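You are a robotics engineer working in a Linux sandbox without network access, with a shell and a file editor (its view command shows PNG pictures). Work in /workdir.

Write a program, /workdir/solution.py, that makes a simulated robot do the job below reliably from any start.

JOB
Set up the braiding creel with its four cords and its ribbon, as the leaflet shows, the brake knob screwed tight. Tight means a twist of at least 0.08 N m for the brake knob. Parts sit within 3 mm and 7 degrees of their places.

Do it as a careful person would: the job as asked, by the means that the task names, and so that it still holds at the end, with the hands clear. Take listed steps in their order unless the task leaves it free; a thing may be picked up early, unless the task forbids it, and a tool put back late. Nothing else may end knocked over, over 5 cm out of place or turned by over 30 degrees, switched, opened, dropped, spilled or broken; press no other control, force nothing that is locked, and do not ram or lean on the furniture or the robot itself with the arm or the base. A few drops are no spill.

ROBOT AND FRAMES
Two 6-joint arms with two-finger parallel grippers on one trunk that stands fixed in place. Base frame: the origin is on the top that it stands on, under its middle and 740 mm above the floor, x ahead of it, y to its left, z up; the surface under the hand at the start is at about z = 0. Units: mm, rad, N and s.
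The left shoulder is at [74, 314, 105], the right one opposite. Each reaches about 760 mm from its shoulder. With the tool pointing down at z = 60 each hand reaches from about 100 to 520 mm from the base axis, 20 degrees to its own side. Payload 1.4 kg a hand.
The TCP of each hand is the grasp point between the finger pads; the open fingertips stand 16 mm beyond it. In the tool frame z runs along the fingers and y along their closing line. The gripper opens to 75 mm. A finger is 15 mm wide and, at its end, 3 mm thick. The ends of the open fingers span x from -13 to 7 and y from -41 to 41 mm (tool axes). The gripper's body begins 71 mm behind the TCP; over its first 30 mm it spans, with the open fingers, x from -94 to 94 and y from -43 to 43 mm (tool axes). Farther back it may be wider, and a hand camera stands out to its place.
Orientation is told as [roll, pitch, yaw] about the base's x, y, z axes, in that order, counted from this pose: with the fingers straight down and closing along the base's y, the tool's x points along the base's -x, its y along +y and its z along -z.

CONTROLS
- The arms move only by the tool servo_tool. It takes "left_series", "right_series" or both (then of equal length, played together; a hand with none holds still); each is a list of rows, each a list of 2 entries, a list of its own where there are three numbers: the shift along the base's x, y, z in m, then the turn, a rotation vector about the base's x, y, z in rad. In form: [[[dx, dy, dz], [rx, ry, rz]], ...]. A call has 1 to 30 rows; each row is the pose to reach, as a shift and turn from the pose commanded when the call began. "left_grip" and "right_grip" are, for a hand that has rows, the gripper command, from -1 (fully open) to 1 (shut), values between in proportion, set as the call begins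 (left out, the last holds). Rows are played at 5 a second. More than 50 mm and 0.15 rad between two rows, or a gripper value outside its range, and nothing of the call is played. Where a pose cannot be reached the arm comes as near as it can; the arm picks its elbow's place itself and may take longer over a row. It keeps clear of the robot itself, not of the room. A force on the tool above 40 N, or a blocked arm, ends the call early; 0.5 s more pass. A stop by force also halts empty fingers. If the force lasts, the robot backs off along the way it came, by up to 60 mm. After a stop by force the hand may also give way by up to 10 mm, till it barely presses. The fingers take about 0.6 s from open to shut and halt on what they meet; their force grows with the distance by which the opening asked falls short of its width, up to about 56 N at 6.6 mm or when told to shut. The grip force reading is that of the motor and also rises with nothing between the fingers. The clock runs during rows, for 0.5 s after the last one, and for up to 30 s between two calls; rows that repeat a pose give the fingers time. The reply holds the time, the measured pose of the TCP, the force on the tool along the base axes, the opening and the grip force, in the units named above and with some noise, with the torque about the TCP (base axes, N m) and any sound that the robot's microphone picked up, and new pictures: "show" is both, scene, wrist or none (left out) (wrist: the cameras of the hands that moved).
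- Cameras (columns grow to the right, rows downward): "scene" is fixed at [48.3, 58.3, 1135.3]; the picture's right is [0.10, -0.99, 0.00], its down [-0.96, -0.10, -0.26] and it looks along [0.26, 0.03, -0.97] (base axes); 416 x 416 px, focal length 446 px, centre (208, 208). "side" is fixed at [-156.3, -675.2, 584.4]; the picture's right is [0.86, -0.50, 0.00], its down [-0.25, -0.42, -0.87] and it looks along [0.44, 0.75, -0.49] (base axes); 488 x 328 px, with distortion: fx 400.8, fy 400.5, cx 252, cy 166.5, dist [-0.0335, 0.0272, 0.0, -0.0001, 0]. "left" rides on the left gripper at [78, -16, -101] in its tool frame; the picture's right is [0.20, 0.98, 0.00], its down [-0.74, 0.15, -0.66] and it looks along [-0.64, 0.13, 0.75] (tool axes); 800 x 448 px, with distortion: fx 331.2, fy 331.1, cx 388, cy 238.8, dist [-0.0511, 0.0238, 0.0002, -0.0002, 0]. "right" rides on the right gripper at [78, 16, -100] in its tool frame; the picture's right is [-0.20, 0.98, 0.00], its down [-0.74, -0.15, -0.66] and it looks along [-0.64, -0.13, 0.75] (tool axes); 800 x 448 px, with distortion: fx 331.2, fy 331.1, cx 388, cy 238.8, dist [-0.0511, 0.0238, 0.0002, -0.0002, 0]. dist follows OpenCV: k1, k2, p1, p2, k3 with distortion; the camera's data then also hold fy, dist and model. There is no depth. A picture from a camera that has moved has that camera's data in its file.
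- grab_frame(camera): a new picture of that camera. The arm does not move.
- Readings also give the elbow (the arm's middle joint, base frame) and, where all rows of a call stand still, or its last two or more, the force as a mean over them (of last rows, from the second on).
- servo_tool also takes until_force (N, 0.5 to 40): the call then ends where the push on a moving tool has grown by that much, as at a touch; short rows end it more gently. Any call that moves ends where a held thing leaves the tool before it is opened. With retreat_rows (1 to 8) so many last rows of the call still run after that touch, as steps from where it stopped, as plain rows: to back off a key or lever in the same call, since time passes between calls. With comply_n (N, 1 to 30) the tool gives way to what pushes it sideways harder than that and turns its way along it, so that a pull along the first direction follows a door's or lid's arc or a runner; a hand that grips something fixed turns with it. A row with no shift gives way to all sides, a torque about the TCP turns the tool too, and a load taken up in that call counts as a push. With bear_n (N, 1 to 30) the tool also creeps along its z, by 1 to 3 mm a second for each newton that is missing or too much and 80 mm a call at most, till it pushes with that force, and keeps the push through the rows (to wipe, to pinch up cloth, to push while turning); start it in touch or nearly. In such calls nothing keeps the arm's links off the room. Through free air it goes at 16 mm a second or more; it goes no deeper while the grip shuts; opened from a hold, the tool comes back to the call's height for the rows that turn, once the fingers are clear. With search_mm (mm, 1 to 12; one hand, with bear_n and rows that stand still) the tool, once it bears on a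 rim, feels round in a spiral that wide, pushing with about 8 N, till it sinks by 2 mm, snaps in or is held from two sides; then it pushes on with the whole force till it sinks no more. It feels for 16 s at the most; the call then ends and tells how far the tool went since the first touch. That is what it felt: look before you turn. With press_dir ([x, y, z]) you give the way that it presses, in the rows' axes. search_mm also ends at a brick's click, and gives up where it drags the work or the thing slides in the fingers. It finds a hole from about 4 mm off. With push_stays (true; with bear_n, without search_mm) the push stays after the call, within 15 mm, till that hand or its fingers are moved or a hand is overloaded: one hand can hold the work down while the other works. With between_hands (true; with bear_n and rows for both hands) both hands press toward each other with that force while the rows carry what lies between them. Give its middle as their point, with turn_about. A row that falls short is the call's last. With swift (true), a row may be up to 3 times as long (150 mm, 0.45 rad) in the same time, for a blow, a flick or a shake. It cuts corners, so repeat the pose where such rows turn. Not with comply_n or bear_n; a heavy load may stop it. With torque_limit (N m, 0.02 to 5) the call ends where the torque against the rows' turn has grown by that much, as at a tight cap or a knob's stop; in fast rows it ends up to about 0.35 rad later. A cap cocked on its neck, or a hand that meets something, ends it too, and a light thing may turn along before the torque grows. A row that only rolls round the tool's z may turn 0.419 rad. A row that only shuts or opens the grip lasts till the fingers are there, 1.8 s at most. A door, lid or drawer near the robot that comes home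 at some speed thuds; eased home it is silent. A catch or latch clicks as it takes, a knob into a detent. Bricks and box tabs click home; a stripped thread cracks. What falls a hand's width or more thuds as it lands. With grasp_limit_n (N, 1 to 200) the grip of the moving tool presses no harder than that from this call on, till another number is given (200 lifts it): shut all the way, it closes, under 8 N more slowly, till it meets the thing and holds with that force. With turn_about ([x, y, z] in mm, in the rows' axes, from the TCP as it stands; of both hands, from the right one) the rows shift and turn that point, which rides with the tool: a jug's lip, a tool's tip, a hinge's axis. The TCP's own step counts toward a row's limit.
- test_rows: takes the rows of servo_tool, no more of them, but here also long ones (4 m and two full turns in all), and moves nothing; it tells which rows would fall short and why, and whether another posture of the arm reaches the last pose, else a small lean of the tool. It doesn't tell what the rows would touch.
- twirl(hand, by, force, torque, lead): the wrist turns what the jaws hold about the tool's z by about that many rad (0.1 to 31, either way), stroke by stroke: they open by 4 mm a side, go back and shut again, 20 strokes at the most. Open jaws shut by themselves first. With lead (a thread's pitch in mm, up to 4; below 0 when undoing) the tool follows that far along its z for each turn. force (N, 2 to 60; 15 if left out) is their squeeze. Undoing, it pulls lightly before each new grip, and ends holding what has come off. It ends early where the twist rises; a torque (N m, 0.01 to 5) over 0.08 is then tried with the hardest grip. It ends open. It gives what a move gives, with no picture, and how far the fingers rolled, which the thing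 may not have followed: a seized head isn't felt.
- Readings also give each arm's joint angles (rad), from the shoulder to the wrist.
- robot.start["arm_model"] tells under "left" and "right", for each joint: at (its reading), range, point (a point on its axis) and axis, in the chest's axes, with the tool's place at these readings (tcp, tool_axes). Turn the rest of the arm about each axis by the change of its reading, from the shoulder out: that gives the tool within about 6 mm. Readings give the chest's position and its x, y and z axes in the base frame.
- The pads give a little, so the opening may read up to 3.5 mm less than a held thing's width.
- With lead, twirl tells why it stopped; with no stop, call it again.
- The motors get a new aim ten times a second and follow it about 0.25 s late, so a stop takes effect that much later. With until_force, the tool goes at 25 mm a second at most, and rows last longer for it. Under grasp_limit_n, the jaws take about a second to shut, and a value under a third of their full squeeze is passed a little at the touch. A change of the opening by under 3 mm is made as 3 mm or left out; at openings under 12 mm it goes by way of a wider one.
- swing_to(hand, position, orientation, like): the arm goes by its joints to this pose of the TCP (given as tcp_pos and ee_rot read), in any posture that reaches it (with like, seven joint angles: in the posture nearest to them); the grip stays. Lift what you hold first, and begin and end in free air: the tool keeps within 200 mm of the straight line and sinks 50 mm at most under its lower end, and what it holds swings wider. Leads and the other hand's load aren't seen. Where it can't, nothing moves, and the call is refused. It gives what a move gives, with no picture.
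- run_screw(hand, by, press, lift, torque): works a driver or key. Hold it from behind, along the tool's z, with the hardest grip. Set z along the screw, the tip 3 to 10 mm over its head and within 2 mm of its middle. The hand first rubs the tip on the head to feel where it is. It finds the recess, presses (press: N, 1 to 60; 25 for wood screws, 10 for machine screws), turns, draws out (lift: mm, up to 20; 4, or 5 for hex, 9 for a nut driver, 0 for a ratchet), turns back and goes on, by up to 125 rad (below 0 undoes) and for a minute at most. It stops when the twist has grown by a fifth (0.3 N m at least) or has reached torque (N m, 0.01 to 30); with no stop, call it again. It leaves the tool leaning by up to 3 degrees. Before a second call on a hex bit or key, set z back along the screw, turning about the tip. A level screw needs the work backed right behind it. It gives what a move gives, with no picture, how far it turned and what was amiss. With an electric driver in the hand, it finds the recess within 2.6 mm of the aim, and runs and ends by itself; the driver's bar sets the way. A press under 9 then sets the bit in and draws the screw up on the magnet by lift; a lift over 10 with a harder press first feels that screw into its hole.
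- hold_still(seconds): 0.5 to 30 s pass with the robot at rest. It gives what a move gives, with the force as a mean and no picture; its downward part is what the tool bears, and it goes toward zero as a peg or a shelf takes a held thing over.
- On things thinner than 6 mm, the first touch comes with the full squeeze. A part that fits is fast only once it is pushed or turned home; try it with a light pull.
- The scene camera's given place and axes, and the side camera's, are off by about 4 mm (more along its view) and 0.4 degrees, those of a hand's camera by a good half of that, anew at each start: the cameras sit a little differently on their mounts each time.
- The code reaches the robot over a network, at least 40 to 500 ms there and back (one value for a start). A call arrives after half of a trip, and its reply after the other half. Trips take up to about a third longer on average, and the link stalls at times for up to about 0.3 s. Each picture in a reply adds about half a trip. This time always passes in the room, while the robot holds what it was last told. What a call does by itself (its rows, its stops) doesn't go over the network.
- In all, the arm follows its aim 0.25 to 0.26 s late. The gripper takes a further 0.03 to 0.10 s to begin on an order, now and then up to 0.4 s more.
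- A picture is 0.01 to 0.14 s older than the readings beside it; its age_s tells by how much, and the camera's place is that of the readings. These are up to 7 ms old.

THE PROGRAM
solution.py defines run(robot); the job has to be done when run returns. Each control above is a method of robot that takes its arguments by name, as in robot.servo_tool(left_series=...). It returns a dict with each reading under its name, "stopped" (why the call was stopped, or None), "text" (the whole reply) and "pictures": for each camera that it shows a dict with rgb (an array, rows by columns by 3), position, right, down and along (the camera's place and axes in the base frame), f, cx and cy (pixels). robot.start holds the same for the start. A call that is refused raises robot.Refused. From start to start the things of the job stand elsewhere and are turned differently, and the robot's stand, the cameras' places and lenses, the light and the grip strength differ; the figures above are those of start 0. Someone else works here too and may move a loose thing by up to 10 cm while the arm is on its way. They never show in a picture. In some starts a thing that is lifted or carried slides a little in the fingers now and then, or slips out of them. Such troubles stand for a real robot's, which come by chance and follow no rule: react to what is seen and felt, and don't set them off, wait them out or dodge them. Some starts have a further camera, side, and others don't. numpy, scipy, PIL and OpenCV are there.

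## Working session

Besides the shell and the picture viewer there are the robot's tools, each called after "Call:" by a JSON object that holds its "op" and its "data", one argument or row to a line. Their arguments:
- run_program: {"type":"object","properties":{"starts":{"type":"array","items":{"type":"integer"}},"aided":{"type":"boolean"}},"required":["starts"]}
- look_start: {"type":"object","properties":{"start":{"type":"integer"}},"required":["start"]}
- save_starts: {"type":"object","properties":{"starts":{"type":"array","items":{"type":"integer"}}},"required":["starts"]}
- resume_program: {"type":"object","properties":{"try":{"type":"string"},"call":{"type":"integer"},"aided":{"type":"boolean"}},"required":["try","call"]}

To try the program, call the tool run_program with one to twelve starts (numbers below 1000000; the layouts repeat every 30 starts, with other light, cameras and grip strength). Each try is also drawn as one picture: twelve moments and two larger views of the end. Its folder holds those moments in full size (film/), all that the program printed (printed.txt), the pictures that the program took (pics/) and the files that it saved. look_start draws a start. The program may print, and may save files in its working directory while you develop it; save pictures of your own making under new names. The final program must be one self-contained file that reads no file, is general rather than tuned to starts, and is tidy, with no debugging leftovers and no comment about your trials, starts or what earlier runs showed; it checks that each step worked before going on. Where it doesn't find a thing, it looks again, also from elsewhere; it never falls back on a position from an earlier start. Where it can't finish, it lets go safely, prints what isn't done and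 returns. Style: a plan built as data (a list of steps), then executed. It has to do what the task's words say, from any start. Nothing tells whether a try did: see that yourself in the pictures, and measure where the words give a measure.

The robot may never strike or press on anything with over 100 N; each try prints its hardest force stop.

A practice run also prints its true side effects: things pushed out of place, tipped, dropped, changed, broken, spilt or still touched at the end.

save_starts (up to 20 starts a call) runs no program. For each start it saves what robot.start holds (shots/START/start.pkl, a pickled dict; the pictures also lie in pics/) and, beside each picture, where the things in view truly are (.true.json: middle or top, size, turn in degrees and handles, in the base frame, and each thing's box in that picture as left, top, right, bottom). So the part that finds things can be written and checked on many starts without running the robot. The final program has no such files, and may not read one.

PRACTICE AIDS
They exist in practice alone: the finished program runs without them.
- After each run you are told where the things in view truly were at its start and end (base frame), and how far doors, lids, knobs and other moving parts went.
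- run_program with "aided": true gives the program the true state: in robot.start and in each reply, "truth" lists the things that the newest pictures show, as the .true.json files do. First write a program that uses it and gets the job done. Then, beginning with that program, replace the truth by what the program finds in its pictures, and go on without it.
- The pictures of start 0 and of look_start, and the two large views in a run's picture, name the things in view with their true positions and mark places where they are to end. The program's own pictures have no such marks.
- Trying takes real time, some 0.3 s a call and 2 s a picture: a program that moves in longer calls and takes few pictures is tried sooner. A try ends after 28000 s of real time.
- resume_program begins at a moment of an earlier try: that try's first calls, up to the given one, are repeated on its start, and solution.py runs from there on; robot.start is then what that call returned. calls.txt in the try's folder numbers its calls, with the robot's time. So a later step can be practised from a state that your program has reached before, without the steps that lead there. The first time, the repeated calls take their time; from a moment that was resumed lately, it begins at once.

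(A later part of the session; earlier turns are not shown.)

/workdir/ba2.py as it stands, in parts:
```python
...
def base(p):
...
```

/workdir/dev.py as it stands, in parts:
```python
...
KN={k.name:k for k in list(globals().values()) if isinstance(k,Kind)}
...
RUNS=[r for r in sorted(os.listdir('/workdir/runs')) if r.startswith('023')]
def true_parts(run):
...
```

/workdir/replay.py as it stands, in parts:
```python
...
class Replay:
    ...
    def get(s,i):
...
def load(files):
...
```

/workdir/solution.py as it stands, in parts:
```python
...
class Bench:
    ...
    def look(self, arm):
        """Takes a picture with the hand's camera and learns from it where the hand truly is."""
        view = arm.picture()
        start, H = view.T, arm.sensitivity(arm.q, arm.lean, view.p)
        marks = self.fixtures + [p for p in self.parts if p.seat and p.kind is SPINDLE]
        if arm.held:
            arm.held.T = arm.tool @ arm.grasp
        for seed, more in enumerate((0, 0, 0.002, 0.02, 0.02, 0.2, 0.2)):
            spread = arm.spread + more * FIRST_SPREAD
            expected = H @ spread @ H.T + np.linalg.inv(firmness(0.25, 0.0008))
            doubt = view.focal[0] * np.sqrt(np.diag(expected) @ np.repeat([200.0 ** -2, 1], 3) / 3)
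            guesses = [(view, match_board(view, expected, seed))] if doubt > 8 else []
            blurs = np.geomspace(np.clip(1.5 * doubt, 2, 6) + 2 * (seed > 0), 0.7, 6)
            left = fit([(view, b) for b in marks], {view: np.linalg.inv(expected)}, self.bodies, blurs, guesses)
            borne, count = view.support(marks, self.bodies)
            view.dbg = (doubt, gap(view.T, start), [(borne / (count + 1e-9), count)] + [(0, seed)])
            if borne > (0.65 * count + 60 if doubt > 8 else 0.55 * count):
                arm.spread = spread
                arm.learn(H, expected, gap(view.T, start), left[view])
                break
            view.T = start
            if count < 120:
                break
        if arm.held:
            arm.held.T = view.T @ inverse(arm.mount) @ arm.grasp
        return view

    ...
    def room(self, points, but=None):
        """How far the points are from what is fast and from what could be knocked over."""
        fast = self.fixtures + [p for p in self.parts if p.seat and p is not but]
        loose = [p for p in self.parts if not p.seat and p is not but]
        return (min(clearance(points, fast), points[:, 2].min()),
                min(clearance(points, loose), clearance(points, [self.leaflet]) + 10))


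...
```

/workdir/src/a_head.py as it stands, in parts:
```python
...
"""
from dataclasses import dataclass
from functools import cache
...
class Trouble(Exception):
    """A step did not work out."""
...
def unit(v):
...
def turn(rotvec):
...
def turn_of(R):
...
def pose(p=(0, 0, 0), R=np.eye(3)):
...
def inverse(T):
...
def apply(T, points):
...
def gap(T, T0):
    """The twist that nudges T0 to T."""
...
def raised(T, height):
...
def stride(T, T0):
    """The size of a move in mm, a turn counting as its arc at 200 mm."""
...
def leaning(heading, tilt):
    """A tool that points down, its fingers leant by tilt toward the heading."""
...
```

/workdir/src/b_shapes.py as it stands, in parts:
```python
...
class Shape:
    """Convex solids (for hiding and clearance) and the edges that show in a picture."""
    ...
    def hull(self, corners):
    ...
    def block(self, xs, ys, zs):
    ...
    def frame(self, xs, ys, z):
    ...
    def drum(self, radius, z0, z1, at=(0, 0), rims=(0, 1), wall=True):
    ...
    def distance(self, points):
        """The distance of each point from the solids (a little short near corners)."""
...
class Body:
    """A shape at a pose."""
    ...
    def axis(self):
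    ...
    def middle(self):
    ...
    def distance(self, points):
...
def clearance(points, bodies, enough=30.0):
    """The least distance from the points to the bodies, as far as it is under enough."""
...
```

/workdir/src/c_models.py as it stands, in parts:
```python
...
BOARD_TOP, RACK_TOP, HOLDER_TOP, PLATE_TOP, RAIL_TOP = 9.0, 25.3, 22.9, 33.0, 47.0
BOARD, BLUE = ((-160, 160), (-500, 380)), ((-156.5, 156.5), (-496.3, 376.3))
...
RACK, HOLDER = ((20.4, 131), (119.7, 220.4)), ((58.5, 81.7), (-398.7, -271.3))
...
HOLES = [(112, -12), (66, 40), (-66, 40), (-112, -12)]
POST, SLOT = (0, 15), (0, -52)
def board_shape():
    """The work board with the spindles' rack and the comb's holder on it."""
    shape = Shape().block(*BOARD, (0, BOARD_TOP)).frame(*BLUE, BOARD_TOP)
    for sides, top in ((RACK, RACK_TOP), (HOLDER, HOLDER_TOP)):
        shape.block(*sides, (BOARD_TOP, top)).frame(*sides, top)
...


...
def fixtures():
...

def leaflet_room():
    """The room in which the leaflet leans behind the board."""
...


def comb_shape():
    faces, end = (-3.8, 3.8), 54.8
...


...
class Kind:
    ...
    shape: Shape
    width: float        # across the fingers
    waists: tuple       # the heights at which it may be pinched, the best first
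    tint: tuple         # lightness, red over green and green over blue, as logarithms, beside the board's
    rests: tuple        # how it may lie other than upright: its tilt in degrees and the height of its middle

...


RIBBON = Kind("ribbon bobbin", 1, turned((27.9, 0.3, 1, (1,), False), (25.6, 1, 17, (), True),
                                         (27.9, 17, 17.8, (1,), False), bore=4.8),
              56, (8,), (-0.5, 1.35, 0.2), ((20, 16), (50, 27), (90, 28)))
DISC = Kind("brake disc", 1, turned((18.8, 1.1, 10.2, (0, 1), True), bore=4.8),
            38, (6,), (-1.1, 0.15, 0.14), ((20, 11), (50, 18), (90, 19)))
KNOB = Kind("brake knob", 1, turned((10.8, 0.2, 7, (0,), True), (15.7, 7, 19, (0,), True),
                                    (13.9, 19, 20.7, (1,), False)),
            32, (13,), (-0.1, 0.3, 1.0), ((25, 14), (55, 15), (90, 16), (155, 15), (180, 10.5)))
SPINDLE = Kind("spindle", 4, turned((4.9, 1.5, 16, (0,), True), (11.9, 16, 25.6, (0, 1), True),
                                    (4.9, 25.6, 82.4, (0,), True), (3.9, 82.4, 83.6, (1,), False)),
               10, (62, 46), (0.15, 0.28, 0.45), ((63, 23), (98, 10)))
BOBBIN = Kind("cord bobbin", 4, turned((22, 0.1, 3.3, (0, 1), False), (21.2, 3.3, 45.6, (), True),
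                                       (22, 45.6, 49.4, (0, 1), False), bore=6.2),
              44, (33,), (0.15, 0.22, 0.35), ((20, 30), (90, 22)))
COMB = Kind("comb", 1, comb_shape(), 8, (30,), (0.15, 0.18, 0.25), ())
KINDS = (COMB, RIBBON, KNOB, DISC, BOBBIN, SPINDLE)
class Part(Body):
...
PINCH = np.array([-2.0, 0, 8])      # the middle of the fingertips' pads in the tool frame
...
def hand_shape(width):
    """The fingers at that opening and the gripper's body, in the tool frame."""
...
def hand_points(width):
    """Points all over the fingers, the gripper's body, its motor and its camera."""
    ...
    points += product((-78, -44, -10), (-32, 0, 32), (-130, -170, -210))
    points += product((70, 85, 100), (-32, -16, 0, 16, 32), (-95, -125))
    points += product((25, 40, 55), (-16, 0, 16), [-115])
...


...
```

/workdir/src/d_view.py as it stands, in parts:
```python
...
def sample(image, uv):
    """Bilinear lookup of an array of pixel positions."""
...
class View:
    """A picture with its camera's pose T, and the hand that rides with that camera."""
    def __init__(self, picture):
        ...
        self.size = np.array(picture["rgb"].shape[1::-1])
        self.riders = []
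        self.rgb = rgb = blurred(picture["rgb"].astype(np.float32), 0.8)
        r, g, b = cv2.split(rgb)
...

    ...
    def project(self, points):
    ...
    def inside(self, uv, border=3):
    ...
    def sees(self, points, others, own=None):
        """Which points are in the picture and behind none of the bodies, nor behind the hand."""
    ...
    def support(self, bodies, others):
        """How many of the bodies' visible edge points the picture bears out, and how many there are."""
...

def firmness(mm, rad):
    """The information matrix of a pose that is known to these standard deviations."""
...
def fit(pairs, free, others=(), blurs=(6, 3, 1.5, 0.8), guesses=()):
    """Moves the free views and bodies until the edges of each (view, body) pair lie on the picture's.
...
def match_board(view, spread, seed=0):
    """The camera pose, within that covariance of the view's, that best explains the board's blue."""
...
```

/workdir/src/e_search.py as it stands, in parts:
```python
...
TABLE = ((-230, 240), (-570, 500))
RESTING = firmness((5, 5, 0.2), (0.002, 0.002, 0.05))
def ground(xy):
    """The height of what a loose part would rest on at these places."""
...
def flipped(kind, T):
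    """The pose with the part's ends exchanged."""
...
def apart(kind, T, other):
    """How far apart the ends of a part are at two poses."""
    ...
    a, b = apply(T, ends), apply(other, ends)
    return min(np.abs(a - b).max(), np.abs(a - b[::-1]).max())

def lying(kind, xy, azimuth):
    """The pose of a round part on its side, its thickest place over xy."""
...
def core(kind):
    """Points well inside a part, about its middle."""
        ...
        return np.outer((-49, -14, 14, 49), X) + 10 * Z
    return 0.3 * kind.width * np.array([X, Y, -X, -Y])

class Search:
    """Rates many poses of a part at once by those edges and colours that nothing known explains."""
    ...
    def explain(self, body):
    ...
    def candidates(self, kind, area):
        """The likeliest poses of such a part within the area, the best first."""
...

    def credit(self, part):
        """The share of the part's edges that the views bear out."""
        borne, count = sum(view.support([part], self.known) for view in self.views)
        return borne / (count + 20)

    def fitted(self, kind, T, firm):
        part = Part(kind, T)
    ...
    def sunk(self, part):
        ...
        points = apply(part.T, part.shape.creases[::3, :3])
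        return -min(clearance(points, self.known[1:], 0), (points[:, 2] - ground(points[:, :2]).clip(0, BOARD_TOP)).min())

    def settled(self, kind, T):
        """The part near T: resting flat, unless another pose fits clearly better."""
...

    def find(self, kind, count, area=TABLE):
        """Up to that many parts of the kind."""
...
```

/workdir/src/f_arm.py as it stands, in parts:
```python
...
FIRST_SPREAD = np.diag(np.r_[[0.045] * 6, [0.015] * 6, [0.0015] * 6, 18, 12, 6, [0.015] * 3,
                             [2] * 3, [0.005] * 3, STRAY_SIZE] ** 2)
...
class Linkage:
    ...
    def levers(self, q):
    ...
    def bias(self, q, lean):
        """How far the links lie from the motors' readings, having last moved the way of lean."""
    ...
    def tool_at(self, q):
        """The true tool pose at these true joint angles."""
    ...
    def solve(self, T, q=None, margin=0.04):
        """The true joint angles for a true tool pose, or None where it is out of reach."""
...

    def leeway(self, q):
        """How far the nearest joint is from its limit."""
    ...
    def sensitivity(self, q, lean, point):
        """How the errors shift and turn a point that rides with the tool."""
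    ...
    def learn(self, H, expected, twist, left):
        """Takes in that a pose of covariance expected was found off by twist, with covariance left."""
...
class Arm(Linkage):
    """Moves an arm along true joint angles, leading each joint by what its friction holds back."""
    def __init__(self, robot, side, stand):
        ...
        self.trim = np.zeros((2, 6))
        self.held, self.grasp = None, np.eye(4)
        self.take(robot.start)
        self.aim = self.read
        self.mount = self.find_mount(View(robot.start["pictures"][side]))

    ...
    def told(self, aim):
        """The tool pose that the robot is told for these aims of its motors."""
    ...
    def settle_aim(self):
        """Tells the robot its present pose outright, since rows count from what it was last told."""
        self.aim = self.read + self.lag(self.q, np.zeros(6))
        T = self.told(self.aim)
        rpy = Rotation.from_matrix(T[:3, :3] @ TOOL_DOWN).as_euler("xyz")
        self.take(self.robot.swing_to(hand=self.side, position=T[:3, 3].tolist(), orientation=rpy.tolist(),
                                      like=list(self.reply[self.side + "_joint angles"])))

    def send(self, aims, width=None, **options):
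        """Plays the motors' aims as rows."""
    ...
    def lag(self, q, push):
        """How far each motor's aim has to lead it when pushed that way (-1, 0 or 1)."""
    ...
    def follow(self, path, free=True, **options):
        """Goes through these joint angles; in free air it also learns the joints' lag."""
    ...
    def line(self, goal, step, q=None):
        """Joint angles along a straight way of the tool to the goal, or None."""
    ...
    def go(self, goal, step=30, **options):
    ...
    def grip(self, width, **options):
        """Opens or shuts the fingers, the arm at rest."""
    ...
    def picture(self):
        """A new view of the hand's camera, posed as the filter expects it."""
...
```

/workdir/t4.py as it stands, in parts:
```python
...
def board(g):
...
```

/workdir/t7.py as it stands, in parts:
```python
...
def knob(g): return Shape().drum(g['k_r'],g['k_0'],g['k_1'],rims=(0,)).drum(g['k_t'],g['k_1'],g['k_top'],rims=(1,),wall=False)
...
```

View /workdir/v/a.png

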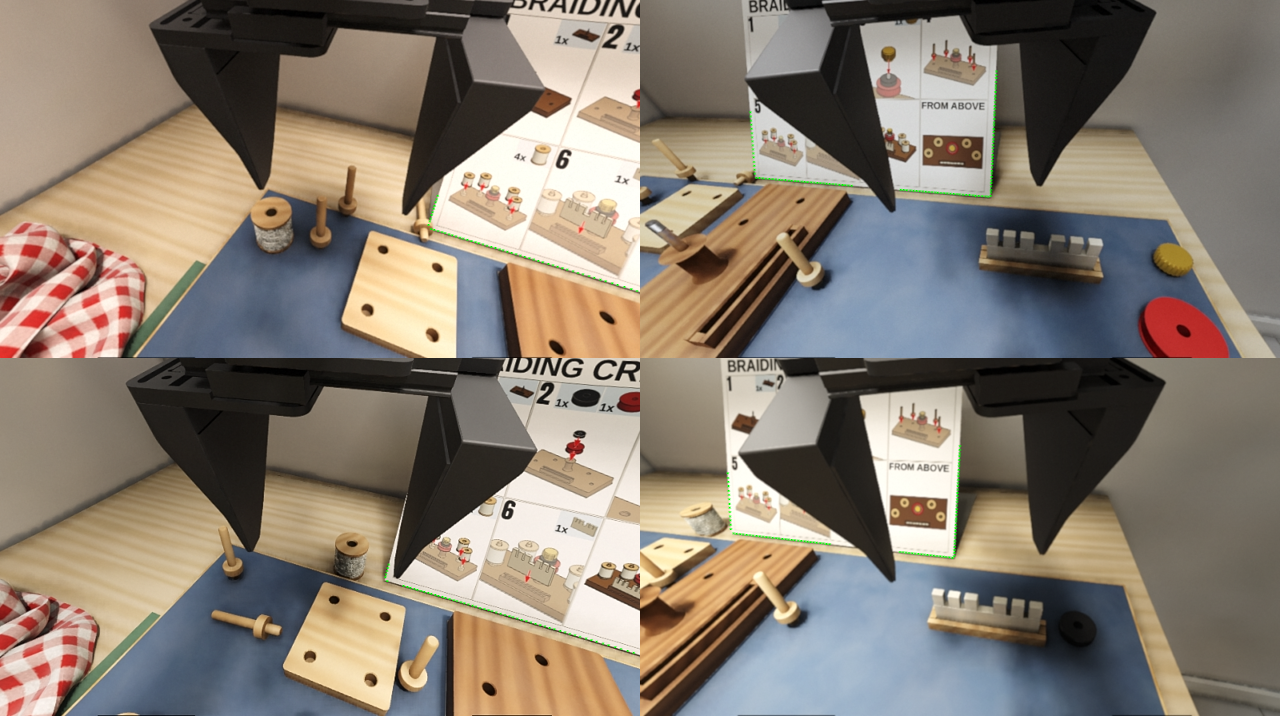

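```bash
cd /workdir; python - <<'E'
s=open('src/c_models.py').read()
a=s.index("def leaflet_room"); b=s.index("def comb_shape")
s=s[:a]+'''def leaflet_shape():
    """The leaflet, which leans back from its foot, and the room behind it."""
    shape = Shape().hull([(x, y, z) for y in (-210, 210) for x, z in ((0, 0), (0, 5), (150, 262), (190, 0))])
    return shape.line((150, -210, 262), (0, -210, 5), (0, 210, 5), (150, 210, 262))


'''+s[b:]
s=s.replace('''    width: float        # across the fingers
    waists: tuple       # the heights at which it may be pinched, the best first
''','''    pinches: tuple      # where it may be pinched, the best first: x, z and its width there
''')
s=s.replace("56, (8,), (-0.5","((0, 8, 56),), (-0.5").replace("38, (6,), (-1.1","((0, 6, 38),), (-1.1").replace("32, (13,), (-0.1","((0, 13, 32),), (-0.1")
s=s.replace("10, (62, 46), (0.15","((0, 62, 10), (0, 46, 10), (0, 20, 24)), (0.15").replace("44, (33,), (0.15","((0, 33, 44),), (0.15").replace("8, (30,), (0.15","((-31, 28, 8), (0, 28, 8)), (0.15")
s=s.replace("points += product((70, 85, 100), (-32, -16, 0, 16, 32), (-95, -125))","points += product((70, 86, 102), (-36, -18, 0, 18, 36), (-88, -125))")
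open('src/c_models.py','w').write(s)

s=open('src/e_search.py').read()
s=s.replace("return 0.3 * kind.width * np","return 0.6 * kind.shape.high[0] * np")
s=s.replace('''self.known[1:], 0)''','''self.known[1:], 0)''')
a=s.index("    def credit("); b=s.index("    def fitted(")
s=s[:a]+'''    def credit(self, part):
        """The share of the part's edges that the views bear out; none where it would be inside something."""
        borne, count = sum(view.support([part], self.known) for view in self.views)
        return borne / (count + 20) * (clearance(apply(part.T, core(part.kind) + part.shape.middle), self.known) > 1)

'''+s[b:]
a=s.index("    def find(")
s=s[:a]+'''    def leads(self, kind, count, area=TABLE):
        """That many places that may hold such a part, the likeliest first."""
        tried = [pose((*np.mean(HOLDER, axis=1), BOARD_TOP), turn(np.pi / 2 * Z))] if kind is COMB else []
        for T in self.candidates(kind, area):
            if len(tried) < count and all(apart(kind, T, other) > 15 for other in tried):
                tried.append(T)
        return sorted([self.settled(kind, T) for T in tried], key=self.credit, reverse=True)
'''
s=s.replace('''    return min(np.abs(a - b).max(), np.abs(a - b[::-1]).max())''','''    return min(np.abs(a - b).max(), np.abs(a - b[::-1]).max() if kind.reversible or kind is COMB else np.inf)''')
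s=s.replace('''        return -min(clearance(points, self.known[1:], 0), (points[:, 2] - ground(points[:, :2]).clip(0, BOARD_TOP)).min())''','''        under = np.minimum(ground(points[:, :2]), BOARD_TOP) * (clearance(points[:, :2].mean(axis=0) @ np.eye(3)[None, :2], []) > 0)
        return -min(clearance(points, self.known, 0), points[:, 2].min())''').replace('''        under = np.minimum(ground(points[:, :2]), BOARD_TOP) * (clearance(points[:, :2].mean(axis=0) @ np.eye(3)[None, :2], []) > 0)
''','')
open('src/e_search.py','w').write(s+'\n\n')

s=open('src/f_arm.py').read()
s=s.replace("self.held, self.grasp = None, np.eye(4)","self.held, self.grasp, self.stopped = None, np.eye(4), True")
s=s.replace('''        self.aim = self.read + self.lag(self.q, np.zeros(6))
        T = self.told(self.aim)
''','''        aim = self.read + self.lag(self.q, np.zeros(6))
        T = self.told(aim)
''').replace('''                                      like=list(self.reply[self.side + "_joint angles"])))
''','''                                      like=list(self.reply[self.side + "_joint angles"])))
        self.aim, self.stopped = aim, False
''').replace('''                self.aim = self.read
                raise''','''                self.aim, self.stopped = self.read, True
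                raise''')
s=s.replace('''    def leeway(self, q):''','''    def posture(self, heading, shoulder, elbow, roll):
        """Joint angles with the wrist bent far down; the heading counts outward from straight ahead."""
        q = np.array([-heading, shoulder, elbow, 1.47, np.pi / 2, roll])
        return q + self.bias(q, 0) * (0, 0, 0, 1, 0, 0)

    def leeway(self, q):''')
open('src/f_arm.py','w').write(s)
s=open('src/c_models.py').read()
s=s.replace("shape = Shape().block(*BOARD, (0, BOARD_TOP))","shape = Shape().block(*BOARD, (-20, BOARD_TOP))")
open('src/c_models.py','w').write(s)
s=open('src/d_view.py').read()
s=s.replace("        self.riders = []\n","        self.riders, self.placed = [], False\n")
s=s.replace('''def firmness(mm''','''    def share(self, body, others):
        """The share of a body's visible edges that the picture bears out."""
        borne, count = self.support([body], others)
        return borne / (count + 5)


def firmness(mm''').replace("count])\n\n\n    def share","count])\n\n    def share")
open('src/d_view.py','w').write(s)
E
cat > src/g_bench.py <<'E'
# ---------------------------------------------------------------- what is where

BLUE_SPOTS = np.array(list(product(range(-145, 150, 20), range(-490, 370, 20), [BOARD_TOP])))
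CLOSE = (6, 4, 2.5, 1.5, 1, 0.7)


class Bench:
    """The fixtures, the leaflet and the parts as last seen."""

    def __init__(self, picture):
        """Finds the robot's own stand from a fixed camera's picture of the board."""
        self.fixtures, self.parts, self.blues = fixtures(), [], {}
        self.leaflet = Body(leaflet_shape(), pose((BOARD[0][1] + 15, np.mean(BOARD[1]), 0)))
        view = View(picture)
        given, options = view.T, []
        for seed in range(4):
            view.T = pose((-350, -130, 0)) @ given
            spread = np.linalg.inv(firmness((70, 70, 1), (0.001, 0.001, 0.1)))
            T = match_board(view, spread, seed) @ inverse(given)
            stand = pose(T[:3, 3] * (1, 1, 0), turn(turn_of(T[:3, :3]) * Z))
            self.scene = stand @ given
            options.append((self.overview(picture).support(self.fixtures, self.fixtures)[0], stand, self.scene))
        _, self.stand, self.scene = max(options, key=lambda option: option[0])

    @property
    def bodies(self):
        return [*self.fixtures, self.leaflet, *self.parts]

    def loose(self, kind=None):
        return [part for part in self.parts if not part.seat and kind in (None, part.kind)]

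    def balance(self, view, camera):
        """Counts the view's tints from the board's blue."""
        spots = BLUE_SPOTS[view.sees(BLUE_SPOTS, self.bodies)]
        if view.placed and len(spots) > 150:
            self.blues[camera] = np.median(sample(view.tints, view.project(spots)), axis=0)
        view.tints -= self.blues.get(camera, 0)

    def overview(self, picture):
        """The fixed camera's view, fitted to the board and the base."""
        view = View(picture)
        view.T, view.placed = self.scene, True
        fit([(view, b) for b in self.fixtures], {view: firmness((6, 6, 5), 0.007)}, self.bodies, (4, 3, 2, 1, 0.7))
        self.scene = view.T
        self.balance(view, "scene")
        return view

    def look(self, arm):
        """Takes a picture with the hand's camera and learns from it where the hand truly is."""
        view = arm.picture()
        start, H = view.T, arm.sensitivity(arm.q, arm.lean, view.p)
        marks, options = self.fixtures + [p for p in self.parts if p.seat and p.kind is SPINDLE], []
        if arm.held:
            arm.held.T = arm.tool @ arm.grasp
        for seed, more in enumerate((0, 0, 0.002, 0.02, 0.02, 0.2, 0.2)):
            view.T, spread = start, arm.spread + more * FIRST_SPREAD
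            expected = H @ spread @ H.T + np.linalg.inv(firmness(0.25, 0.0008))
            doubt = view.focal[0] * np.sqrt(np.diag(expected) @ np.repeat([200.0 ** -2, 1], 3) / 3)
            guesses = [(view, match_board(view, expected, seed))] if doubt > 8 else []
            blurs = np.geomspace(np.clip(1.5 * doubt, 2, 6) + 2 * (seed > 0), 0.7, 6)
            left = fit([(view, b) for b in marks], {view: np.linalg.inv(expected)}, self.bodies, blurs, guesses)[view]
            borne, count = view.support(marks, self.bodies)
            options.append((borne - 0.5 * count - 60 * (doubt > 8) - 30 * (more > 0), view.T, spread, expected, left))
            if borne > 0.72 * count or count < 120:
                break
        merit, view.T, spread, expected, left = max(options, key=lambda option: option[0])
        if merit > 0:
            arm.spread, view.placed = spread, True
            arm.learn(H, expected, gap(view.T, start), left)
        else:
            view.T = start
        self.balance(view, arm.side)
        if arm.held:
            arm.held.T = view.T @ inverse(arm.mount) @ arm.grasp
        return view

    def locate(self, part, view, firm, blurs=CLOSE, guesses=()):
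        """Fits a part to the view; returns the share of its edges that are borne out."""
        fit([(view, part)], {part: firm}, self.bodies, blurs, guesses)
        return view.share(part, self.bodies)

    def find_leaflet(self, views):
        options = []
        for y in np.arange(-200, 60, 25):
            leaflet = Body(self.leaflet.shape, pose((BOARD[0][1] + 28, y, 0)))
            fit([(view, leaflet) for view in views], {leaflet: firmness((15, 15, 0.5), (0.002, 0.002, 0.04))},
                self.fixtures, (12, 8, 5, 3, 1.5))
            options.append((sum(view.support([leaflet], self.fixtures)[0] for view in views), leaflet))
        self.leaflet = max(options, key=lambda option: option[0])[1]

    def room(self, points, but=None):
        """How far the points are from what is fast and from what could be knocked over."""
        fast = self.fixtures + [p for p in self.parts if p.seat and p is not but]
        loose = [p for p in self.loose() if p is not but] + [self.leaflet]
        return min(clearance(points, fast), points[:, 2].min()), clearance(points, loose)


E
cat > src/h_plan.py <<'E'
# ---------------------------------------------------------------- choosing grasps and ways

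HOVER = 35.0        # the hand looks at a part from this far above its grasp
CRUISE = 150.0      # an empty hand travels at least this high
TILTS = np.radians([0, 8, 16, 24, 32, 42, 52, 60, 68, 78, 90])
PEDESTAL = Shape().drum(48, 0, 170)
SPOTS = [(x, y) for x in (-125, -65, -5, 55) for y in (-115, -160, -205, 115, 175, 235)]


@dataclass(eq=False)
class Seat:
    """Where a part belongs: its foot first meets the mating piece at the height entry and ends at home."""
    kind: Kind
    at: tuple
    entry: float
    home: float

    @property
    def T(self):
        return pose((*self.at, self.home))

    def holds(self, part):
        return (part.kind is self.kind and np.abs(part.p - self.T[:3, 3]).max() < 3.5
                and part.axis[2] > np.cos(np.radians(6)))


@dataclass
class Carry:
    """One arm takes a part and sets it at a pose; grasp is the part's pose in the tool frame."""
    arm: Arm
    part: Part
    grasp: np.ndarray
    width: float
    source: np.ndarray
    goal: np.ndarray
    cost: float
    seat: Seat = None

    @property
    def opening(self):
        return opening(self.width)


def opening(width):
    return min(width + 16, 75)


def spins(kind, T):
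    """The poses that look the same as T; in the first the part's y lies level."""
    if kind is COMB:
        return [T, T @ pose(R=turn(np.pi * Z))]
    if abs(T[2, 2]) > 0.999:
        return [T @ pose(R=turn(a * Z)) for a in np.radians(np.arange(0, 360, 15))]
    angles = np.arange(0, 360, 15) if abs(T[2, 2]) > 0.8 else (0, 180, 20, -20, 160, 200)
    both = [T, flipped(kind, T)] if kind.reversible and abs(T[2, 2]) < 0.5 else [T]
    return [T @ pose(R=turn((np.arctan2(T[2, 1], T[2, 0]) + a) * Z)) for T in both for a in np.radians(angles)]


def way_up(tool):
    """The direction nearest to up in which the open fingers pass a part between them."""
    return unit(Z - tool[2, 1] * tool[:3, 1])


class Planner:
    """Weighs the ways of carrying one part while all else stays where it is."""

    def __init__(self, bench, arms, part):
        self.bench, self.arms, self.part, self.known = bench, arms, part, {}

    def awkwardness(self, arm, tool, width, rise):
        """What speaks against this tool pose, reached from rise above it: infinite where it can't be."""
        if tool[2, 2] > -0.15 or abs(tool[2, 1]) > 0.55:
            return np.inf
        points = apply(tool, hand_points(opening(width)))
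        points = np.vstack([points + h * way_up(tool) for h in (0, 0.4 * rise, rise)])
        fast, loose = self.bench.room(points, self.part)
        own = clearance(points, [Body(PEDESTAL, pose(arm.pivots[0] * (1, 1, 0)))])
        if fast < 0.5 or loose < 2 or own < 5 or (q := arm.solve(tool)) is None:
            return np.inf
        if (top := arm.solve(pose(rise * way_up(tool)) @ tool, q)) is None:
            return np.inf
        leeway = min(arm.leeway(q), arm.leeway(top))
        tips = self.bench.room(points[np.abs(points - tool[:3, 3]).max(axis=1) > 40], self.part)[0]
        short = np.maximum([(4 - fast) / 4, (14 - min(loose, tips)) / 5, (25 - own) / 15, (0.2 - leeway) / 0.1], 0)
        return short @ short + 0.2 * q[5] ** 2 + (q[4] - np.pi / 2) ** 2 + 4 * tool[2, 1] ** 2

    def best_spin(self, arm, T, grasp, width, rise):
        """The least awkward of the poses that look the same as T, and its cost."""
        key = (arm, T.tobytes(), grasp.tobytes(), rise)
        if key not in self.known:
            heading, best = arm.heading(T[:3, 3]), (np.inf, None)

            def roll(spun):
                closing = spun[:3, :3] @ grasp[1, :3]
                return np.arccos(np.clip(closing[:2] @ (-np.sin(heading), np.cos(heading)), -1, 1))

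            if np.linalg.norm(T[:3, 3] - arm.pivots[1]) < 660:
                for spun in sorted(spins(self.part.kind, T), key=roll):
                    if roll(spun) > 2.3 or 0.2 * roll(spun) ** 2 > best[0]:
                        break
                    best = min(best, (self.awkwardness(arm, spun @ inverse(grasp), width, rise), spun),
                               key=lambda option: option[0])
            self.known[key] = best
        return self.known[key]

    def grasp(self, pinch, tilt, T):
        """The part's pose in a hand that leans by tilt from its axis, the tips clear of what it rests on at T."""
        x, z, width = pinch
        grasp = pose(PINCH) @ inverse(pose((x, 0, z), leaning(0, tilt)))
        tool = min((spun @ inverse(grasp) for spun in spins(self.part.kind, T)), key=lambda tool: tool[2, 2])
        tips = apply(tool, hand_points(opening(width))[:12])
        for back in np.arange(0, 4.6, 0.5):
            if self.bench.room(tips - back * tool[:3, 2], self.part)[0] > 1.7:
                break
        return pose(back * Z) @ grasp

    def carry(self, source, goal, seat=None, limit=np.inf):
        """The best way to take the part from source to goal in one grasp, or None."""
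        best, kind = None, self.part.kind
        rise = max(seat.entry - seat.home + 14, HOVER) if seat else HOVER
        if self.bench.room(apply(goal, kind.shape.creases[::4, :3]), self.part)[1] < (4 if seat else 28):
            return None
        for tilt, (rank, pinch), sign in product(TILTS, enumerate(kind.pinches), (1, -1)):
            cost = 2 * tilt ** 2 + 0.5 * (sign < 0) + 0.5 * rank
            if cost >= limit or (sign < 0 and tilt == 0) or (seat and kind is KNOB and tilt > 0.15):
                continue
            grasp = self.grasp(pinch, sign * tilt, source)
            for arm in self.arms:
                taking, start = self.best_spin(arm, source, grasp, pinch[2], HOVER)
                if cost + taking < limit:
                    setting, end = self.best_spin(arm, goal, grasp, pinch[2], rise)
                    if cost + taking + setting < limit:
                        limit = cost + taking + setting
                        best = Carry(arm, self.part, grasp, pinch[2], start, end, limit, seat)
        return best

    def rests(self):
        """Poses in which the part could be put down on the way, the nearest first."""
        kind, poses = self.part.kind, []
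        for spot in sorted(SPOTS, key=lambda spot: np.linalg.norm(self.part.p[:2] - spot)):
            if ground(np.array([spot]))[0] == BOARD_TOP:
                if kind is not SPINDLE or self.part.axis[2] > 0.9:
                    poses.append(pose((*spot, BOARD_TOP)))
                if self.part.axis[2] < 0.9:
                    poses += [lying(kind, np.array(spot), a) for a in np.radians(np.arange(0, 360, 30))]
        return [T for T in poses if clearance(apply(T, kind.shape.creases[::4, :3]) + 3 * Z, self.bench.fixtures) > 1]

    def relay(self, seat, limit):
        """The first of the best two carries that take the part to the seat, or None."""
        best = None
        for T in self.rests():
            way = 1.5 + (np.linalg.norm(self.part.p - T[:3, 3]) + np.linalg.norm(T[:2, 3] - seat.at)) / 400
            second = self.carry(T, seat.T, seat, limit - way)
            first = second and self.carry(self.part.T, T, None, limit - way - second.cost)
            if first:
                best = first
                limit = best.cost = way + first.cost + second.cost
        return best

    def aside(self):
        """The best carry that puts the part down somewhere else, or None."""
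        best = None
        for T in self.rests():
            if np.linalg.norm(T[:3, 3] - self.part.p) > 70:
                best = self.carry(self.part.T, T, None, best.cost - 0.3 if best else 12) or best
        return best


def plan_next(bench, arms, seats):
    """The next carry toward filling one of these seats, which take parts of one kind and are listed by preference."""
    planners = [Planner(bench, arms, part) for part in bench.loose(seats[0].kind)]
    best, limit = None, 14
    for (rank, seat), planner in product(enumerate(seats), planners):
        if carry := planner.carry(planner.part.T, seat.T, seat, limit - 2 * rank):
            best, limit = carry, carry.cost + 2 * rank
    for planner in planners if limit > 4 else []:
        if carry := planner.relay(seats[0], min(limit - 1, 25) if best else 25):
            best, limit = carry, carry.cost + 1
    if best:
        return best
    wanted = [seats[0].T[:3, 3]] + [planner.part.middle for planner in planners]
    for part in sorted(bench.loose(), key=lambda part: min(part.distance(np.array(wanted)).clip(1))):
        if part.kind is not COMB and (carry := Planner(bench, arms, part).aside()):
            return carry
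    raise Trouble(f"no way to bring a {seats[0].kind.name} to its place")


def plan_way(bench, arm, goal, width):
    """Joint angles from here to the goal's, the shoulder lifting the hand as far as need be."""
    points = hand_points(width)
    if arm.held:
        points = np.vstack([points, apply(arm.grasp, arm.held.shape.creases[::6, :3])])

    def room(q):
        fast, loose = bench.room(apply(arm.tool_at(q), points), arm.held)
        return min(fast + 4, loose)

    ends, best = [arm.q, goal], (-np.inf, None)
    spare = [min(room(q), 22) for q in ends]
    lowest = min(arm.tool_at(q)[2, 3] for q in ends) if arm.held else CRUISE
    for height in lowest + np.arange(0, 200, 25):
        tops = [q - np.eye(6)[1] * max(height - arm.tool_at(q)[2, 3], 0) / abs(300 * arm.levers(q)[1]) for q in ends]
        path, least = [], np.inf
        for a, b, need in ((ends[0], tops[0], spare[0] - 1), (*tops, 20), (tops[1], goal, spare[1] - 1)):
            count = int(np.ceil(max(stride(arm.tool_at(a), arm.tool_at(b)) / 25, np.abs(a - b).max() / 0.1)))
            leg = list(np.linspace(a, b, count + 1)[1:])
            least = min([least] + [room(q) - need for q in leg])
            path += leg
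        if least >= 0:
            return path
        best = max(best, (least, path), key=lambda option: option[0])
    if best[0] < -12:
        raise Trouble(f"the {arm.side} arm has no clear way")
    return best[1]


def plan_vantages(bench, arms, view, target, count):
    """Postures, clear above all parts, from which a hand's camera sees the target well and from different sides."""
    spots, options = target + np.array(list(product((-35, 0, 35), (-35, 0, 35), (0, 30)))), []
    reaches = ((-0.8, 2.1), (-0.4, 1.87), (-0.05, 1.65), (0.25, 1.4), (0.5, 1.07), (0.7, 0.75))
    for arm, turned_by, reach, roll in product(arms, np.linspace(-0.6, 0.6, 7), reaches, np.linspace(-1.2, 1.2, 7)):
        q = arm.posture(np.clip(-arm.axes[0, 2] * arm.heading(target) + turned_by, -1.2, 1.5), *reach, roll)
        view.T = arm.tool_at(q) @ arm.mount
        view.riders = [(hand_shape(round(arm.width)), inverse(arm.mount))]
        points = apply(arm.tool_at(q), hand_points(round(arm.width)))
        if np.linalg.norm(view.p - target) < 480 and points[:, 2].min() > 115 and min(bench.room(points)) > 25:
            seen = view.sees(spots, bench.bodies) & view.inside(view.project(spots), 25)
            options.append((seen.mean() ** 2 / np.linalg.norm(view.p - target), unit(view.p - target), arm, q))
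    chosen = []
    while options and len(chosen) < count:
        chosen.append(max(options, key=lambda o: o[0] * min([0.45] + [np.linalg.norm(o[1] - c[1]) for c in chosen])))
    return [option[2:] for option in chosen]


E
cat > src/i_work.py <<'E'
# ---------------------------------------------------------------- handling parts

PARKED = (1.2, -0.4, 1.8, 0)
OUTLOOKS = {
    "left": [(0, -0.8, 2.05, 0), (0.4, -0.8, 2.05, -1), (0, -0.4, 1.8, 0.5), (-0.5, -0.1, 1.55, 0),
             (0.2, -0.1, 1.55, -0.7), (0.15, 0.2, 1.3, 0)],
    "right": [(-0.4, -0.4, 1.8, 0), (-0.5, -0.8, 2.05, 0.6), (-0.8, -0.8, 2.05, 0), (-0.8, -0.1, 1.55, 0),
              (-0.4, 0.2, 1.3, 0), (0, -0.3, 1.7, 0)]}
SQUEEZE, TWIST_SQUEEZE = 28, 22
THREAD_START, PITCH, STROKE, TIGHT = 110, 1.25, 1.7, 0.15
FEELERS = [np.zeros(3)] * 3 + [r * turn(2.4 * i * Z)[0] for i, r in enumerate(np.sqrt(np.arange(2, 18, 1.3)))]


class Worker:
    def __init__(self, robot):
        self.robot, self.bench = robot, Bench(robot.start["pictures"]["scene"])
        self.arms = [Arm(robot, side, self.bench.stand) for side in ("left", "right")]
        self.carry, self.first_grasp = None, None

    # ---- getting about

    def swing(self, arm, q, width=None):
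        for other in self.arms:
            if other is not arm and other.tool[2, 3] < 400 and abs(other.q[0] + PARKED[0]) > 0.1:
                self.park(other)
        arm.follow(plan_way(self.bench, arm, q, round(max(width or 0, arm.width))) or [q], width=width)

    def park(self, arm):
        q = arm.posture(*PARKED)
        if np.abs(q - arm.q).max() > 0.1:
            arm.follow(plan_way(self.bench, arm, q, round(arm.width)))

    def travel(self, arm, T, width=None):
        q = arm.solve(T, margin=0.02)
        if q is None:
            raise Trouble(f"the {arm.side} arm cannot reach there")
        self.swing(arm, q, width)

    def close_in(self, arm, goal, tolerance):
        """Corrects the tool's place until it is that near to the goal."""
        for _ in range(3):
            if np.linalg.norm(gap(arm.tool, goal)[:3] * (1, 1, 0.6)) > tolerance:
                arm.go(goal)

    def rise(self, arm, height):
        for share in (1, 0.7, 0.4):
            if path := arm.line(pose(share * height * way_up(arm.tool)) @ arm.tool, 8):
                return arm.follow(path, free=False)

    def wake(self):
        for arm in self.arms:
            arm.follow([arm.q - 0.15 * np.eye(6)[1]], free=False)
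            arm.settle_aim()

    # ---- finding the parts

    def peer(self, target, count):
        """Close views of a place."""
        views = []
        for arm, q in plan_vantages(self.bench, self.arms, self.last_view, target, count):
            self.swing(arm, q)
            views.append(self.bench.look(arm))
        return views

    def outlook(self):
        """Views of the whole table."""
        views = []
        for arm in self.arms:
            for posture in OUTLOOKS[arm.side]:
                self.swing(arm, arm.posture(*posture), 75)
                views.append(self.bench.look(arm))
            self.park(arm)
        self.last_view = copy(views[-1])
        views.append(self.bench.overview(self.robot.grab_frame(camera="scene")["pictures"]["scene"]))
        return [view for view in views if view.placed]

    def survey(self):
        """Finds all parts that are not in their places; a doubtful or fallen one is looked at from near."""
        bench, views = self.bench, self.outlook()
        bench.parts = [part for part in bench.parts if part.seat]
        bench.find_leaflet(views[1::2])
        search = Search(views, bench.bodies)
        for kind in KINDS:
            missing, doubts = kind.count - sum(part.kind is kind for part in bench.parts), 0
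            for lead in search.leads(kind, missing + 7) if missing else []:
                credit = search.credit(lead)
                if not missing or credit < 0.28 or doubts > 3:
                    continue
                if credit < 0.56 or not lead.flat or lead.axis[2] < 0.99:
                    near = Search(self.peer(lead.middle, 3), bench.bodies)
                    leads = near.leads(kind, 5, lead.middle[:2, None] + (-50, 50)) if near.views else []
                    if not leads or near.credit(leads[0]) < 0.45:
                        doubts += 1
                        continue
                    lead = leads[0]
                bench.parts.append(lead)
                search.explain(lead)
                missing -= 1

    # ---- taking and putting down

    def take(self, carry):
        arm, part, bench = carry.arm, carry.part, self.bench
        part.T, self.carry = carry.source, carry
        firm = RESTING if part.flat else firmness(2.5, 0.06)

        def grasping(height=0.0):
            tool = part.T @ inverse(carry.grasp)
            return pose(height * way_up(tool)) @ tool

        def sight(blurs):
            before = part.middle
            if bench.locate(part, bench.look(arm), firm, blurs) < 0.42 or np.linalg.norm(part.middle - before) > 8:
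                raise Trouble(f"the {part.kind.name} is not where it was")

        self.travel(arm, grasping(HOVER), carry.opening)
        sight(CLOSE)
        self.close_in(arm, grasping(HOVER), 2.5)
        arm.go(grasping(4), step=8)
        sight(CLOSE[2:])
        arm.go(grasping())
        self.close_in(arm, grasping(), 1.2)
        arm.grip(0, grasp_limit_n=SQUEEZE)
        if abs(arm.width - carry.width + 1) > 4:
            raise Trouble(f"the fingers did not close on the {part.kind.name}")
        view = bench.look(arm)
        bench.locate(part, view, firm if part.flat else firmness(2, 0.15), CLOSE[1:])
        arm.held, arm.grasp = part, arm.mount @ inverse(view.T) @ part.T
        self.first_grasp = arm.grasp
        self.rise(arm, 24)

    def regard(self, arm, foot=None):
        """Looks at how the part lies in the fingers, in which it may slide; foot is the height at which it touches."""
        view, part, options = self.bench.look(arm), arm.held, []
        guess, tool = part.T, view.T @ inverse(arm.mount)
        upright = self.carry.source[2, 2] > 0.999
        firms = [firmness((0.6, 0.6, 3), 0.004) if upright else firmness((1.2, 1.2, 3), 0.03), firmness(4, 0.12)]
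        for doubt, firm in zip((0, 0.12), firms if foot is None else [firmness((3, 3, 0.4), 0.01)]):
            part.T = tool @ self.first_grasp if foot is None else raised(guess, foot - guess[2, 3])
            options.append((self.bench.locate(part, view, firm, guesses=[(part, guess)]) - doubt, part.T))
        share, part.T = max(options, key=lambda option: option[0])
        if share < 0.3:
            part.T = guess
        arm.grasp = inverse(tool) @ part.T
        if foot is not None:
            self.first_grasp = arm.grasp

    @staticmethod
    def holding(arm, T, foot):
        """The tool pose that holds the part over T with its foot at that height."""
        return raised(T, foot - T[2, 3]) @ inverse(arm.grasp)

    @staticmethod
    def foot(arm):
        return (arm.tool @ arm.grasp)[2, 3]

    def let_go(self, arm):
        part = arm.held
        arm.grip(self.carry.opening)
        arm.held = None
        self.rise(arm, HOVER)
        return part, self.bench.look(arm)

    def set_down(self, arm, T):
        self.travel(arm, self.holding(arm, T, T[2, 3] + 20))
        self.regard(arm)
        arm.go(self.holding(arm, T, T[2, 3] - 2), step=4, free=False)
        arm.held.T, arm.held.flat = T, True
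        part, view = self.let_go(arm)
        if self.bench.locate(part, view, RESTING) < 0.42:
            raise Trouble(f"the {part.kind.name} did not stay where it was put")

    # ---- fitting parts into their places

    def enter(self, arm, T, seat, depth):
        """Lowers the part that far into its seat; where it only lands on the rim, it is corrected and tried again."""
        self.travel(arm, self.holding(arm, T, seat.entry + 14))
        self.regard(arm)
        for attempt, feeler in enumerate(FEELERS):
            aimed = pose(feeler) @ T
            arm.go(self.holding(arm, aimed, seat.entry + 8), step=4, free=attempt == 0)
            arm.go(self.holding(arm, aimed, seat.entry + 3), step=3)
            if attempt < 3:
                self.regard(arm)
            self.close_in(arm, self.holding(arm, aimed, seat.entry + 3), 0.8)
            arm.go(self.holding(arm, aimed, seat.entry - depth - 3), step=3, free=False)
            if self.foot(arm) < seat.entry - depth:
                return
            if attempt < 2:
                self.regard(arm, seat.entry)
            self.rise(arm, 6)
        raise Trouble(f"the {seat.kind.name} does not go in")

    def confirm(self, part, view, seat):
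        """Checks by the picture that the part has come to rest in its seat."""
        for views in (lambda: [view], lambda: self.peer(seat.T[:3, 3], 2)):
            part.T, seen = raised(self.carry.goal, 0), views()
            fit([(v, part) for v in seen], {part: firmness((1, 1, 3), 0.01)}, self.bench.bodies, CLOSE)
            if max(v.share(part, self.bench.bodies) for v in seen) > 0.42 and seat.holds(part):
                part.T, part.seat = self.carry.goal, seat
                return
        raise Trouble(f"the {part.kind.name} does not sit in its place")

    def insert(self, arm, T, seat):
        self.enter(arm, T, seat, 6)
        arm.go(self.holding(arm, T, seat.home - 1.5), step=4, free=False)
        arm.held.T = T
        self.confirm(*self.let_go(arm), seat)

    def sweep(self, arm, T, angles):
        """Turns the tool about the axis of the knob, which stands at T; returns the angle reached."""
        path, q = [], arm.q
        for angle in angles:
            q = arm.solve(T @ pose(R=turn(angle * Z)) @ inverse(arm.grasp), q)
            if q is None:
                break
            path.append(q)
        if not path:
            raise Trouble("the wrist cannot turn the knob")
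        arm.follow(path, free=False)
        return angles[len(path) - 1]

    def screw(self, arm, T, seat):
        self.enter(arm, T, seat, seat.entry - THREAD_START - 1.6)
        knob, arm.held, angle, tight = arm.held, None, 0, False
        knob.T = T = raised(T, THREAD_START - seat.home)
        for stroke in range(22):
            if stroke:
                angle = self.sweep(arm, T, np.arange(angle, STROKE + 0.05, 0.1))
            arm.grip(0, grasp_limit_n=TWIST_SQUEEZE)
            if abs(arm.width - self.carry.width + 1) > 4:
                raise Trouble("the knob has come off")
            for end in (0, -STROKE)[stroke == 0:]:
                if not tight:
                    start, angle = angle, self.sweep(arm, T, np.arange(angle, end - 0.05, -0.1))
                    T = raised(T, max(PITCH * (angle - start) / (2 * np.pi), seat.home - T[2, 3]))
                    tight = stroke > 6 and arm.reply[arm.side + "_moment"][2] > TIGHT
            arm.grip(self.carry.opening)
            knob.T = T
            if tight:
                break
            if stroke % 3 == 0:
                self.bench.look(arm)
        self.rise(arm, HOVER)
        self.confirm(knob, self.bench.look(arm), seat)
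        if not tight:
            raise Trouble("the knob does not get tight")

    def fill(self, seats):
        """Fills all these seats, by way of other places where one grasp will not do."""
        for _ in range(4 * len(seats)):
            for seat, part in product(seats, self.bench.loose()):
                if seat.holds(part) and part.kind is not KNOB:
                    part.seat = seat
            empty = [seat for seat in seats if all(part.seat is not seat for part in self.bench.parts)]
            if not empty:
                return
            if not self.bench.loose(seats[0].kind):
                raise Trouble(f"no {seats[0].kind.name} is to be seen")
            carry = plan_next(self.bench, self.arms, empty)
            self.take(carry)
            if not carry.seat:
                self.set_down(carry.arm, carry.goal)
            elif carry.part.kind is KNOB:
                self.screw(carry.arm, carry.goal, carry.seat)
            else:
                self.insert(carry.arm, carry.goal, carry.seat)
        raise Trouble("the parts do not get to their places")

    def free_hands(self):
        """After any trouble: puts back what is still held, opens the fingers and goes clear."""
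        for arm in self.arms:
            if arm.stopped:
                arm.settle_aim()
            if arm.held and arm.width > 3:
                self.rise(arm, 20)
                self.set_down(arm, self.carry.source)
            if self.carry and arm is self.carry.arm and arm.tool[2, 3] < CRUISE - 10:
                arm.held = None
                arm.grip(max(self.carry.opening, arm.width))
                self.rise(arm, 50)
            arm.held = None
            self.park(arm)


# ---------------------------------------------------------------- the job

ATTEMPTS = 6
PLAN = [
    ("the ribbon bobbin on the post", [Seat(RIBBON, POST, 113, 73)]),
    ("the brake disc on the post", [Seat(DISC, POST, 113, 91)]),
    ("the brake knob screwed tight", [Seat(KNOB, POST, 113, 102.3)]),
    ("the four spindles in their holes", [Seat(SPINDLE, at, PLATE_TOP, 17) for at in HOLES]),
    ("the four cord bobbins on the spindles", [Seat(BOBBIN, at, 101, 43) for at in HOLES]),
    ("the comb in its slot", [Seat(COMB, SLOT, RAIL_TOP, 33)]),
]


def run(robot):
    worker = Worker(robot)
    worker.wake()
    fresh = False
    for number, (name, seats) in enumerate(PLAN):
        for _ in range(ATTEMPTS + len(seats)):
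            try:
                if not fresh:
                    worker.free_hands()
                    worker.survey()
                fresh = True
                worker.fill(seats)
                break
            except (Trouble, robot.Refused) as trouble:
                print(f"{name}: {trouble}")
                fresh = False
        else:
            print("Not done:", "; ".join(name for name, _ in PLAN[number:]))
            break
    else:
        print("The creel is set up.")
    worker.free_hands()
E
sed -i 's/^from dataclasses import dataclass/from copy import copy\nfrom dataclasses import dataclass/' src/a_head.py
cat > t35.py <<'E'
from dev import *
import replay,time,sys
def showc(c):
    f=lambda T:np.degrees(c.arm.solve(T@inverse(c.grasp))[5]).round()
    return '%s%s t%d p%d r%d/%d c%.1f%s'%(c.part.kind.name.split()[-1][:2],c.arm.side[0].upper(),np.degrees(np.arctan2(-c.grasp[0,2],-c.grasp[2,2])).round(),c.width,f(c.source),f(c.goal),c.cost,'' if c.seat else '>%s'%c.goal[:2,3].round().astype(int))
for run in RUNS[int(sys.argv[1]):int(sys.argv[2])]:
    R=replay.Replay(run); w=Worker(R); B=w.bench; P=true_parts(run); found=[Part(KN[n],T) for n,T in pickle.load(open(f'v/found_{run}.pkl','rb'))]
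    for p in P:
        if p.t['tilt']>5:
            c=[f for f in found if f.kind is p.kind and np.linalg.norm(f.middle-p.c)<8]
            az=np.arctan2(c[0].axis[1],c[0].axis[0]) if c else (0 if p.t['tilt']>90 or p.kind is BOBBIN else -np.pi/2)
            p.T=pose(p.c,turn(az*Z)@turn(np.radians(p.t['tilt'])*Y))@pose(-p.shape.middle); p.flat=False
    B.parts=P; B.leaflet.T=pose((179,-60,0)); s=run[9:]; t=time.time()
    try:
      for name,seats in PLAN:
        for _ in range(12):
            empty=[x for x in seats if all(p.seat is not x for p in P)]
            if not empty: break
            t1=time.time(); c=plan_next(B,w.arms,empty); s+=' | '+showc(c)+(' (%.0fs)'%(time.time()-t1) if time.time()-t1>5 else ''); c.part.T,c.part.seat=c.goal,c.seat
    except Trouble as e: s+=' !!! '+str(e)
    print(s,'%.0fs'%(time.time()-t),flush=True)
E
export OMP_NUM_THREADS=1; (timeout 500 python t35.py 0 5 > v/o1.txt 2>&1 & timeout 500 python t35.py 5 10 > v/o2.txt 2>&1; wait); cat v/o1.txt v/o2.txt
```

```text
37 | boR t32 p56 r46/-1 c1.5 | diR t0 p38 r34/24 c4.0>[  -5 -205] (8s) | diL t8 p38 r7/-4 c0.6 | knR t0 p32 r0/3 c2.6>[ -65 -205] | knL t8 p32 r-1/-4 c0.0 | spL t16 p10 r-1/7 c0.2 | spL t8 p10 r-5/2 c0.0 | spL t16 p10 r-6/-3 c0.2 | spL t68 p10 r49/37 c6.8 (56s) | boL t16 p44 r-1/7 c0.2 | boL t16 p44 r-3/2 c0.2 | boL t8 p44 r35/-3 c0.1 | boL t24 p44 r-19/-2 c0.4 | coR t24 p8 r-80/59 c1.3 70s
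39 | boL t32 p56 r22/-2 c1.2 | diR t8 p38 r-6/-47 c4.3>[  -5 -115] (12s) | diL t8 p38 r-2/-2 c0.8 | knR t0 p32 r29/-3 c4.1>[ -65 -160] | knL t8 p32 r7/-2 c1.3 | spL t24 p10 r1/-20 c0.4 | spL t16 p10 r-1/6 c0.2 | spL t16 p10 r-5/0 c0.2 | spL t-68 p10 r99/-52 c6.2 (49s) | boL t24 p44 r3/-20 c0.4 | boL t16 p44 r3/6 c0.2 | boL t8 p44 r-4/0 c0.0 | boL t8 p44 r-6/-2 c0.0 | coR t16 p8 r-85/49 c0.9 71s
47 | boR t32 p56 r-26/-1 c1.3 | diR t0 p38 r2/4 c3.9>[ -65 -205] (8s) | diL t8 p38 r-3/-6 c0.6 | knR t8 p32 r50/4 c3.3>[ -65 -205] | knL t8 p32 r-3/-6 c0.0 | spL t16 p10 r-2/5 c0.2 | spL t8 p10 r2/0 c0.0 | spL t16 p10 r2/-6 c0.2 | spL t16 p10 r6/-5 c0.2 | boL t16 p44 r-4/5 c0.2 | boL t16 p44 r4/0 c0.2 | boL t8 p44 r-5/-6 c0.0 | boL t8 p44 r6/-4 c0.0 | coR t24 p8 r-79/59 c1.2 16s
```

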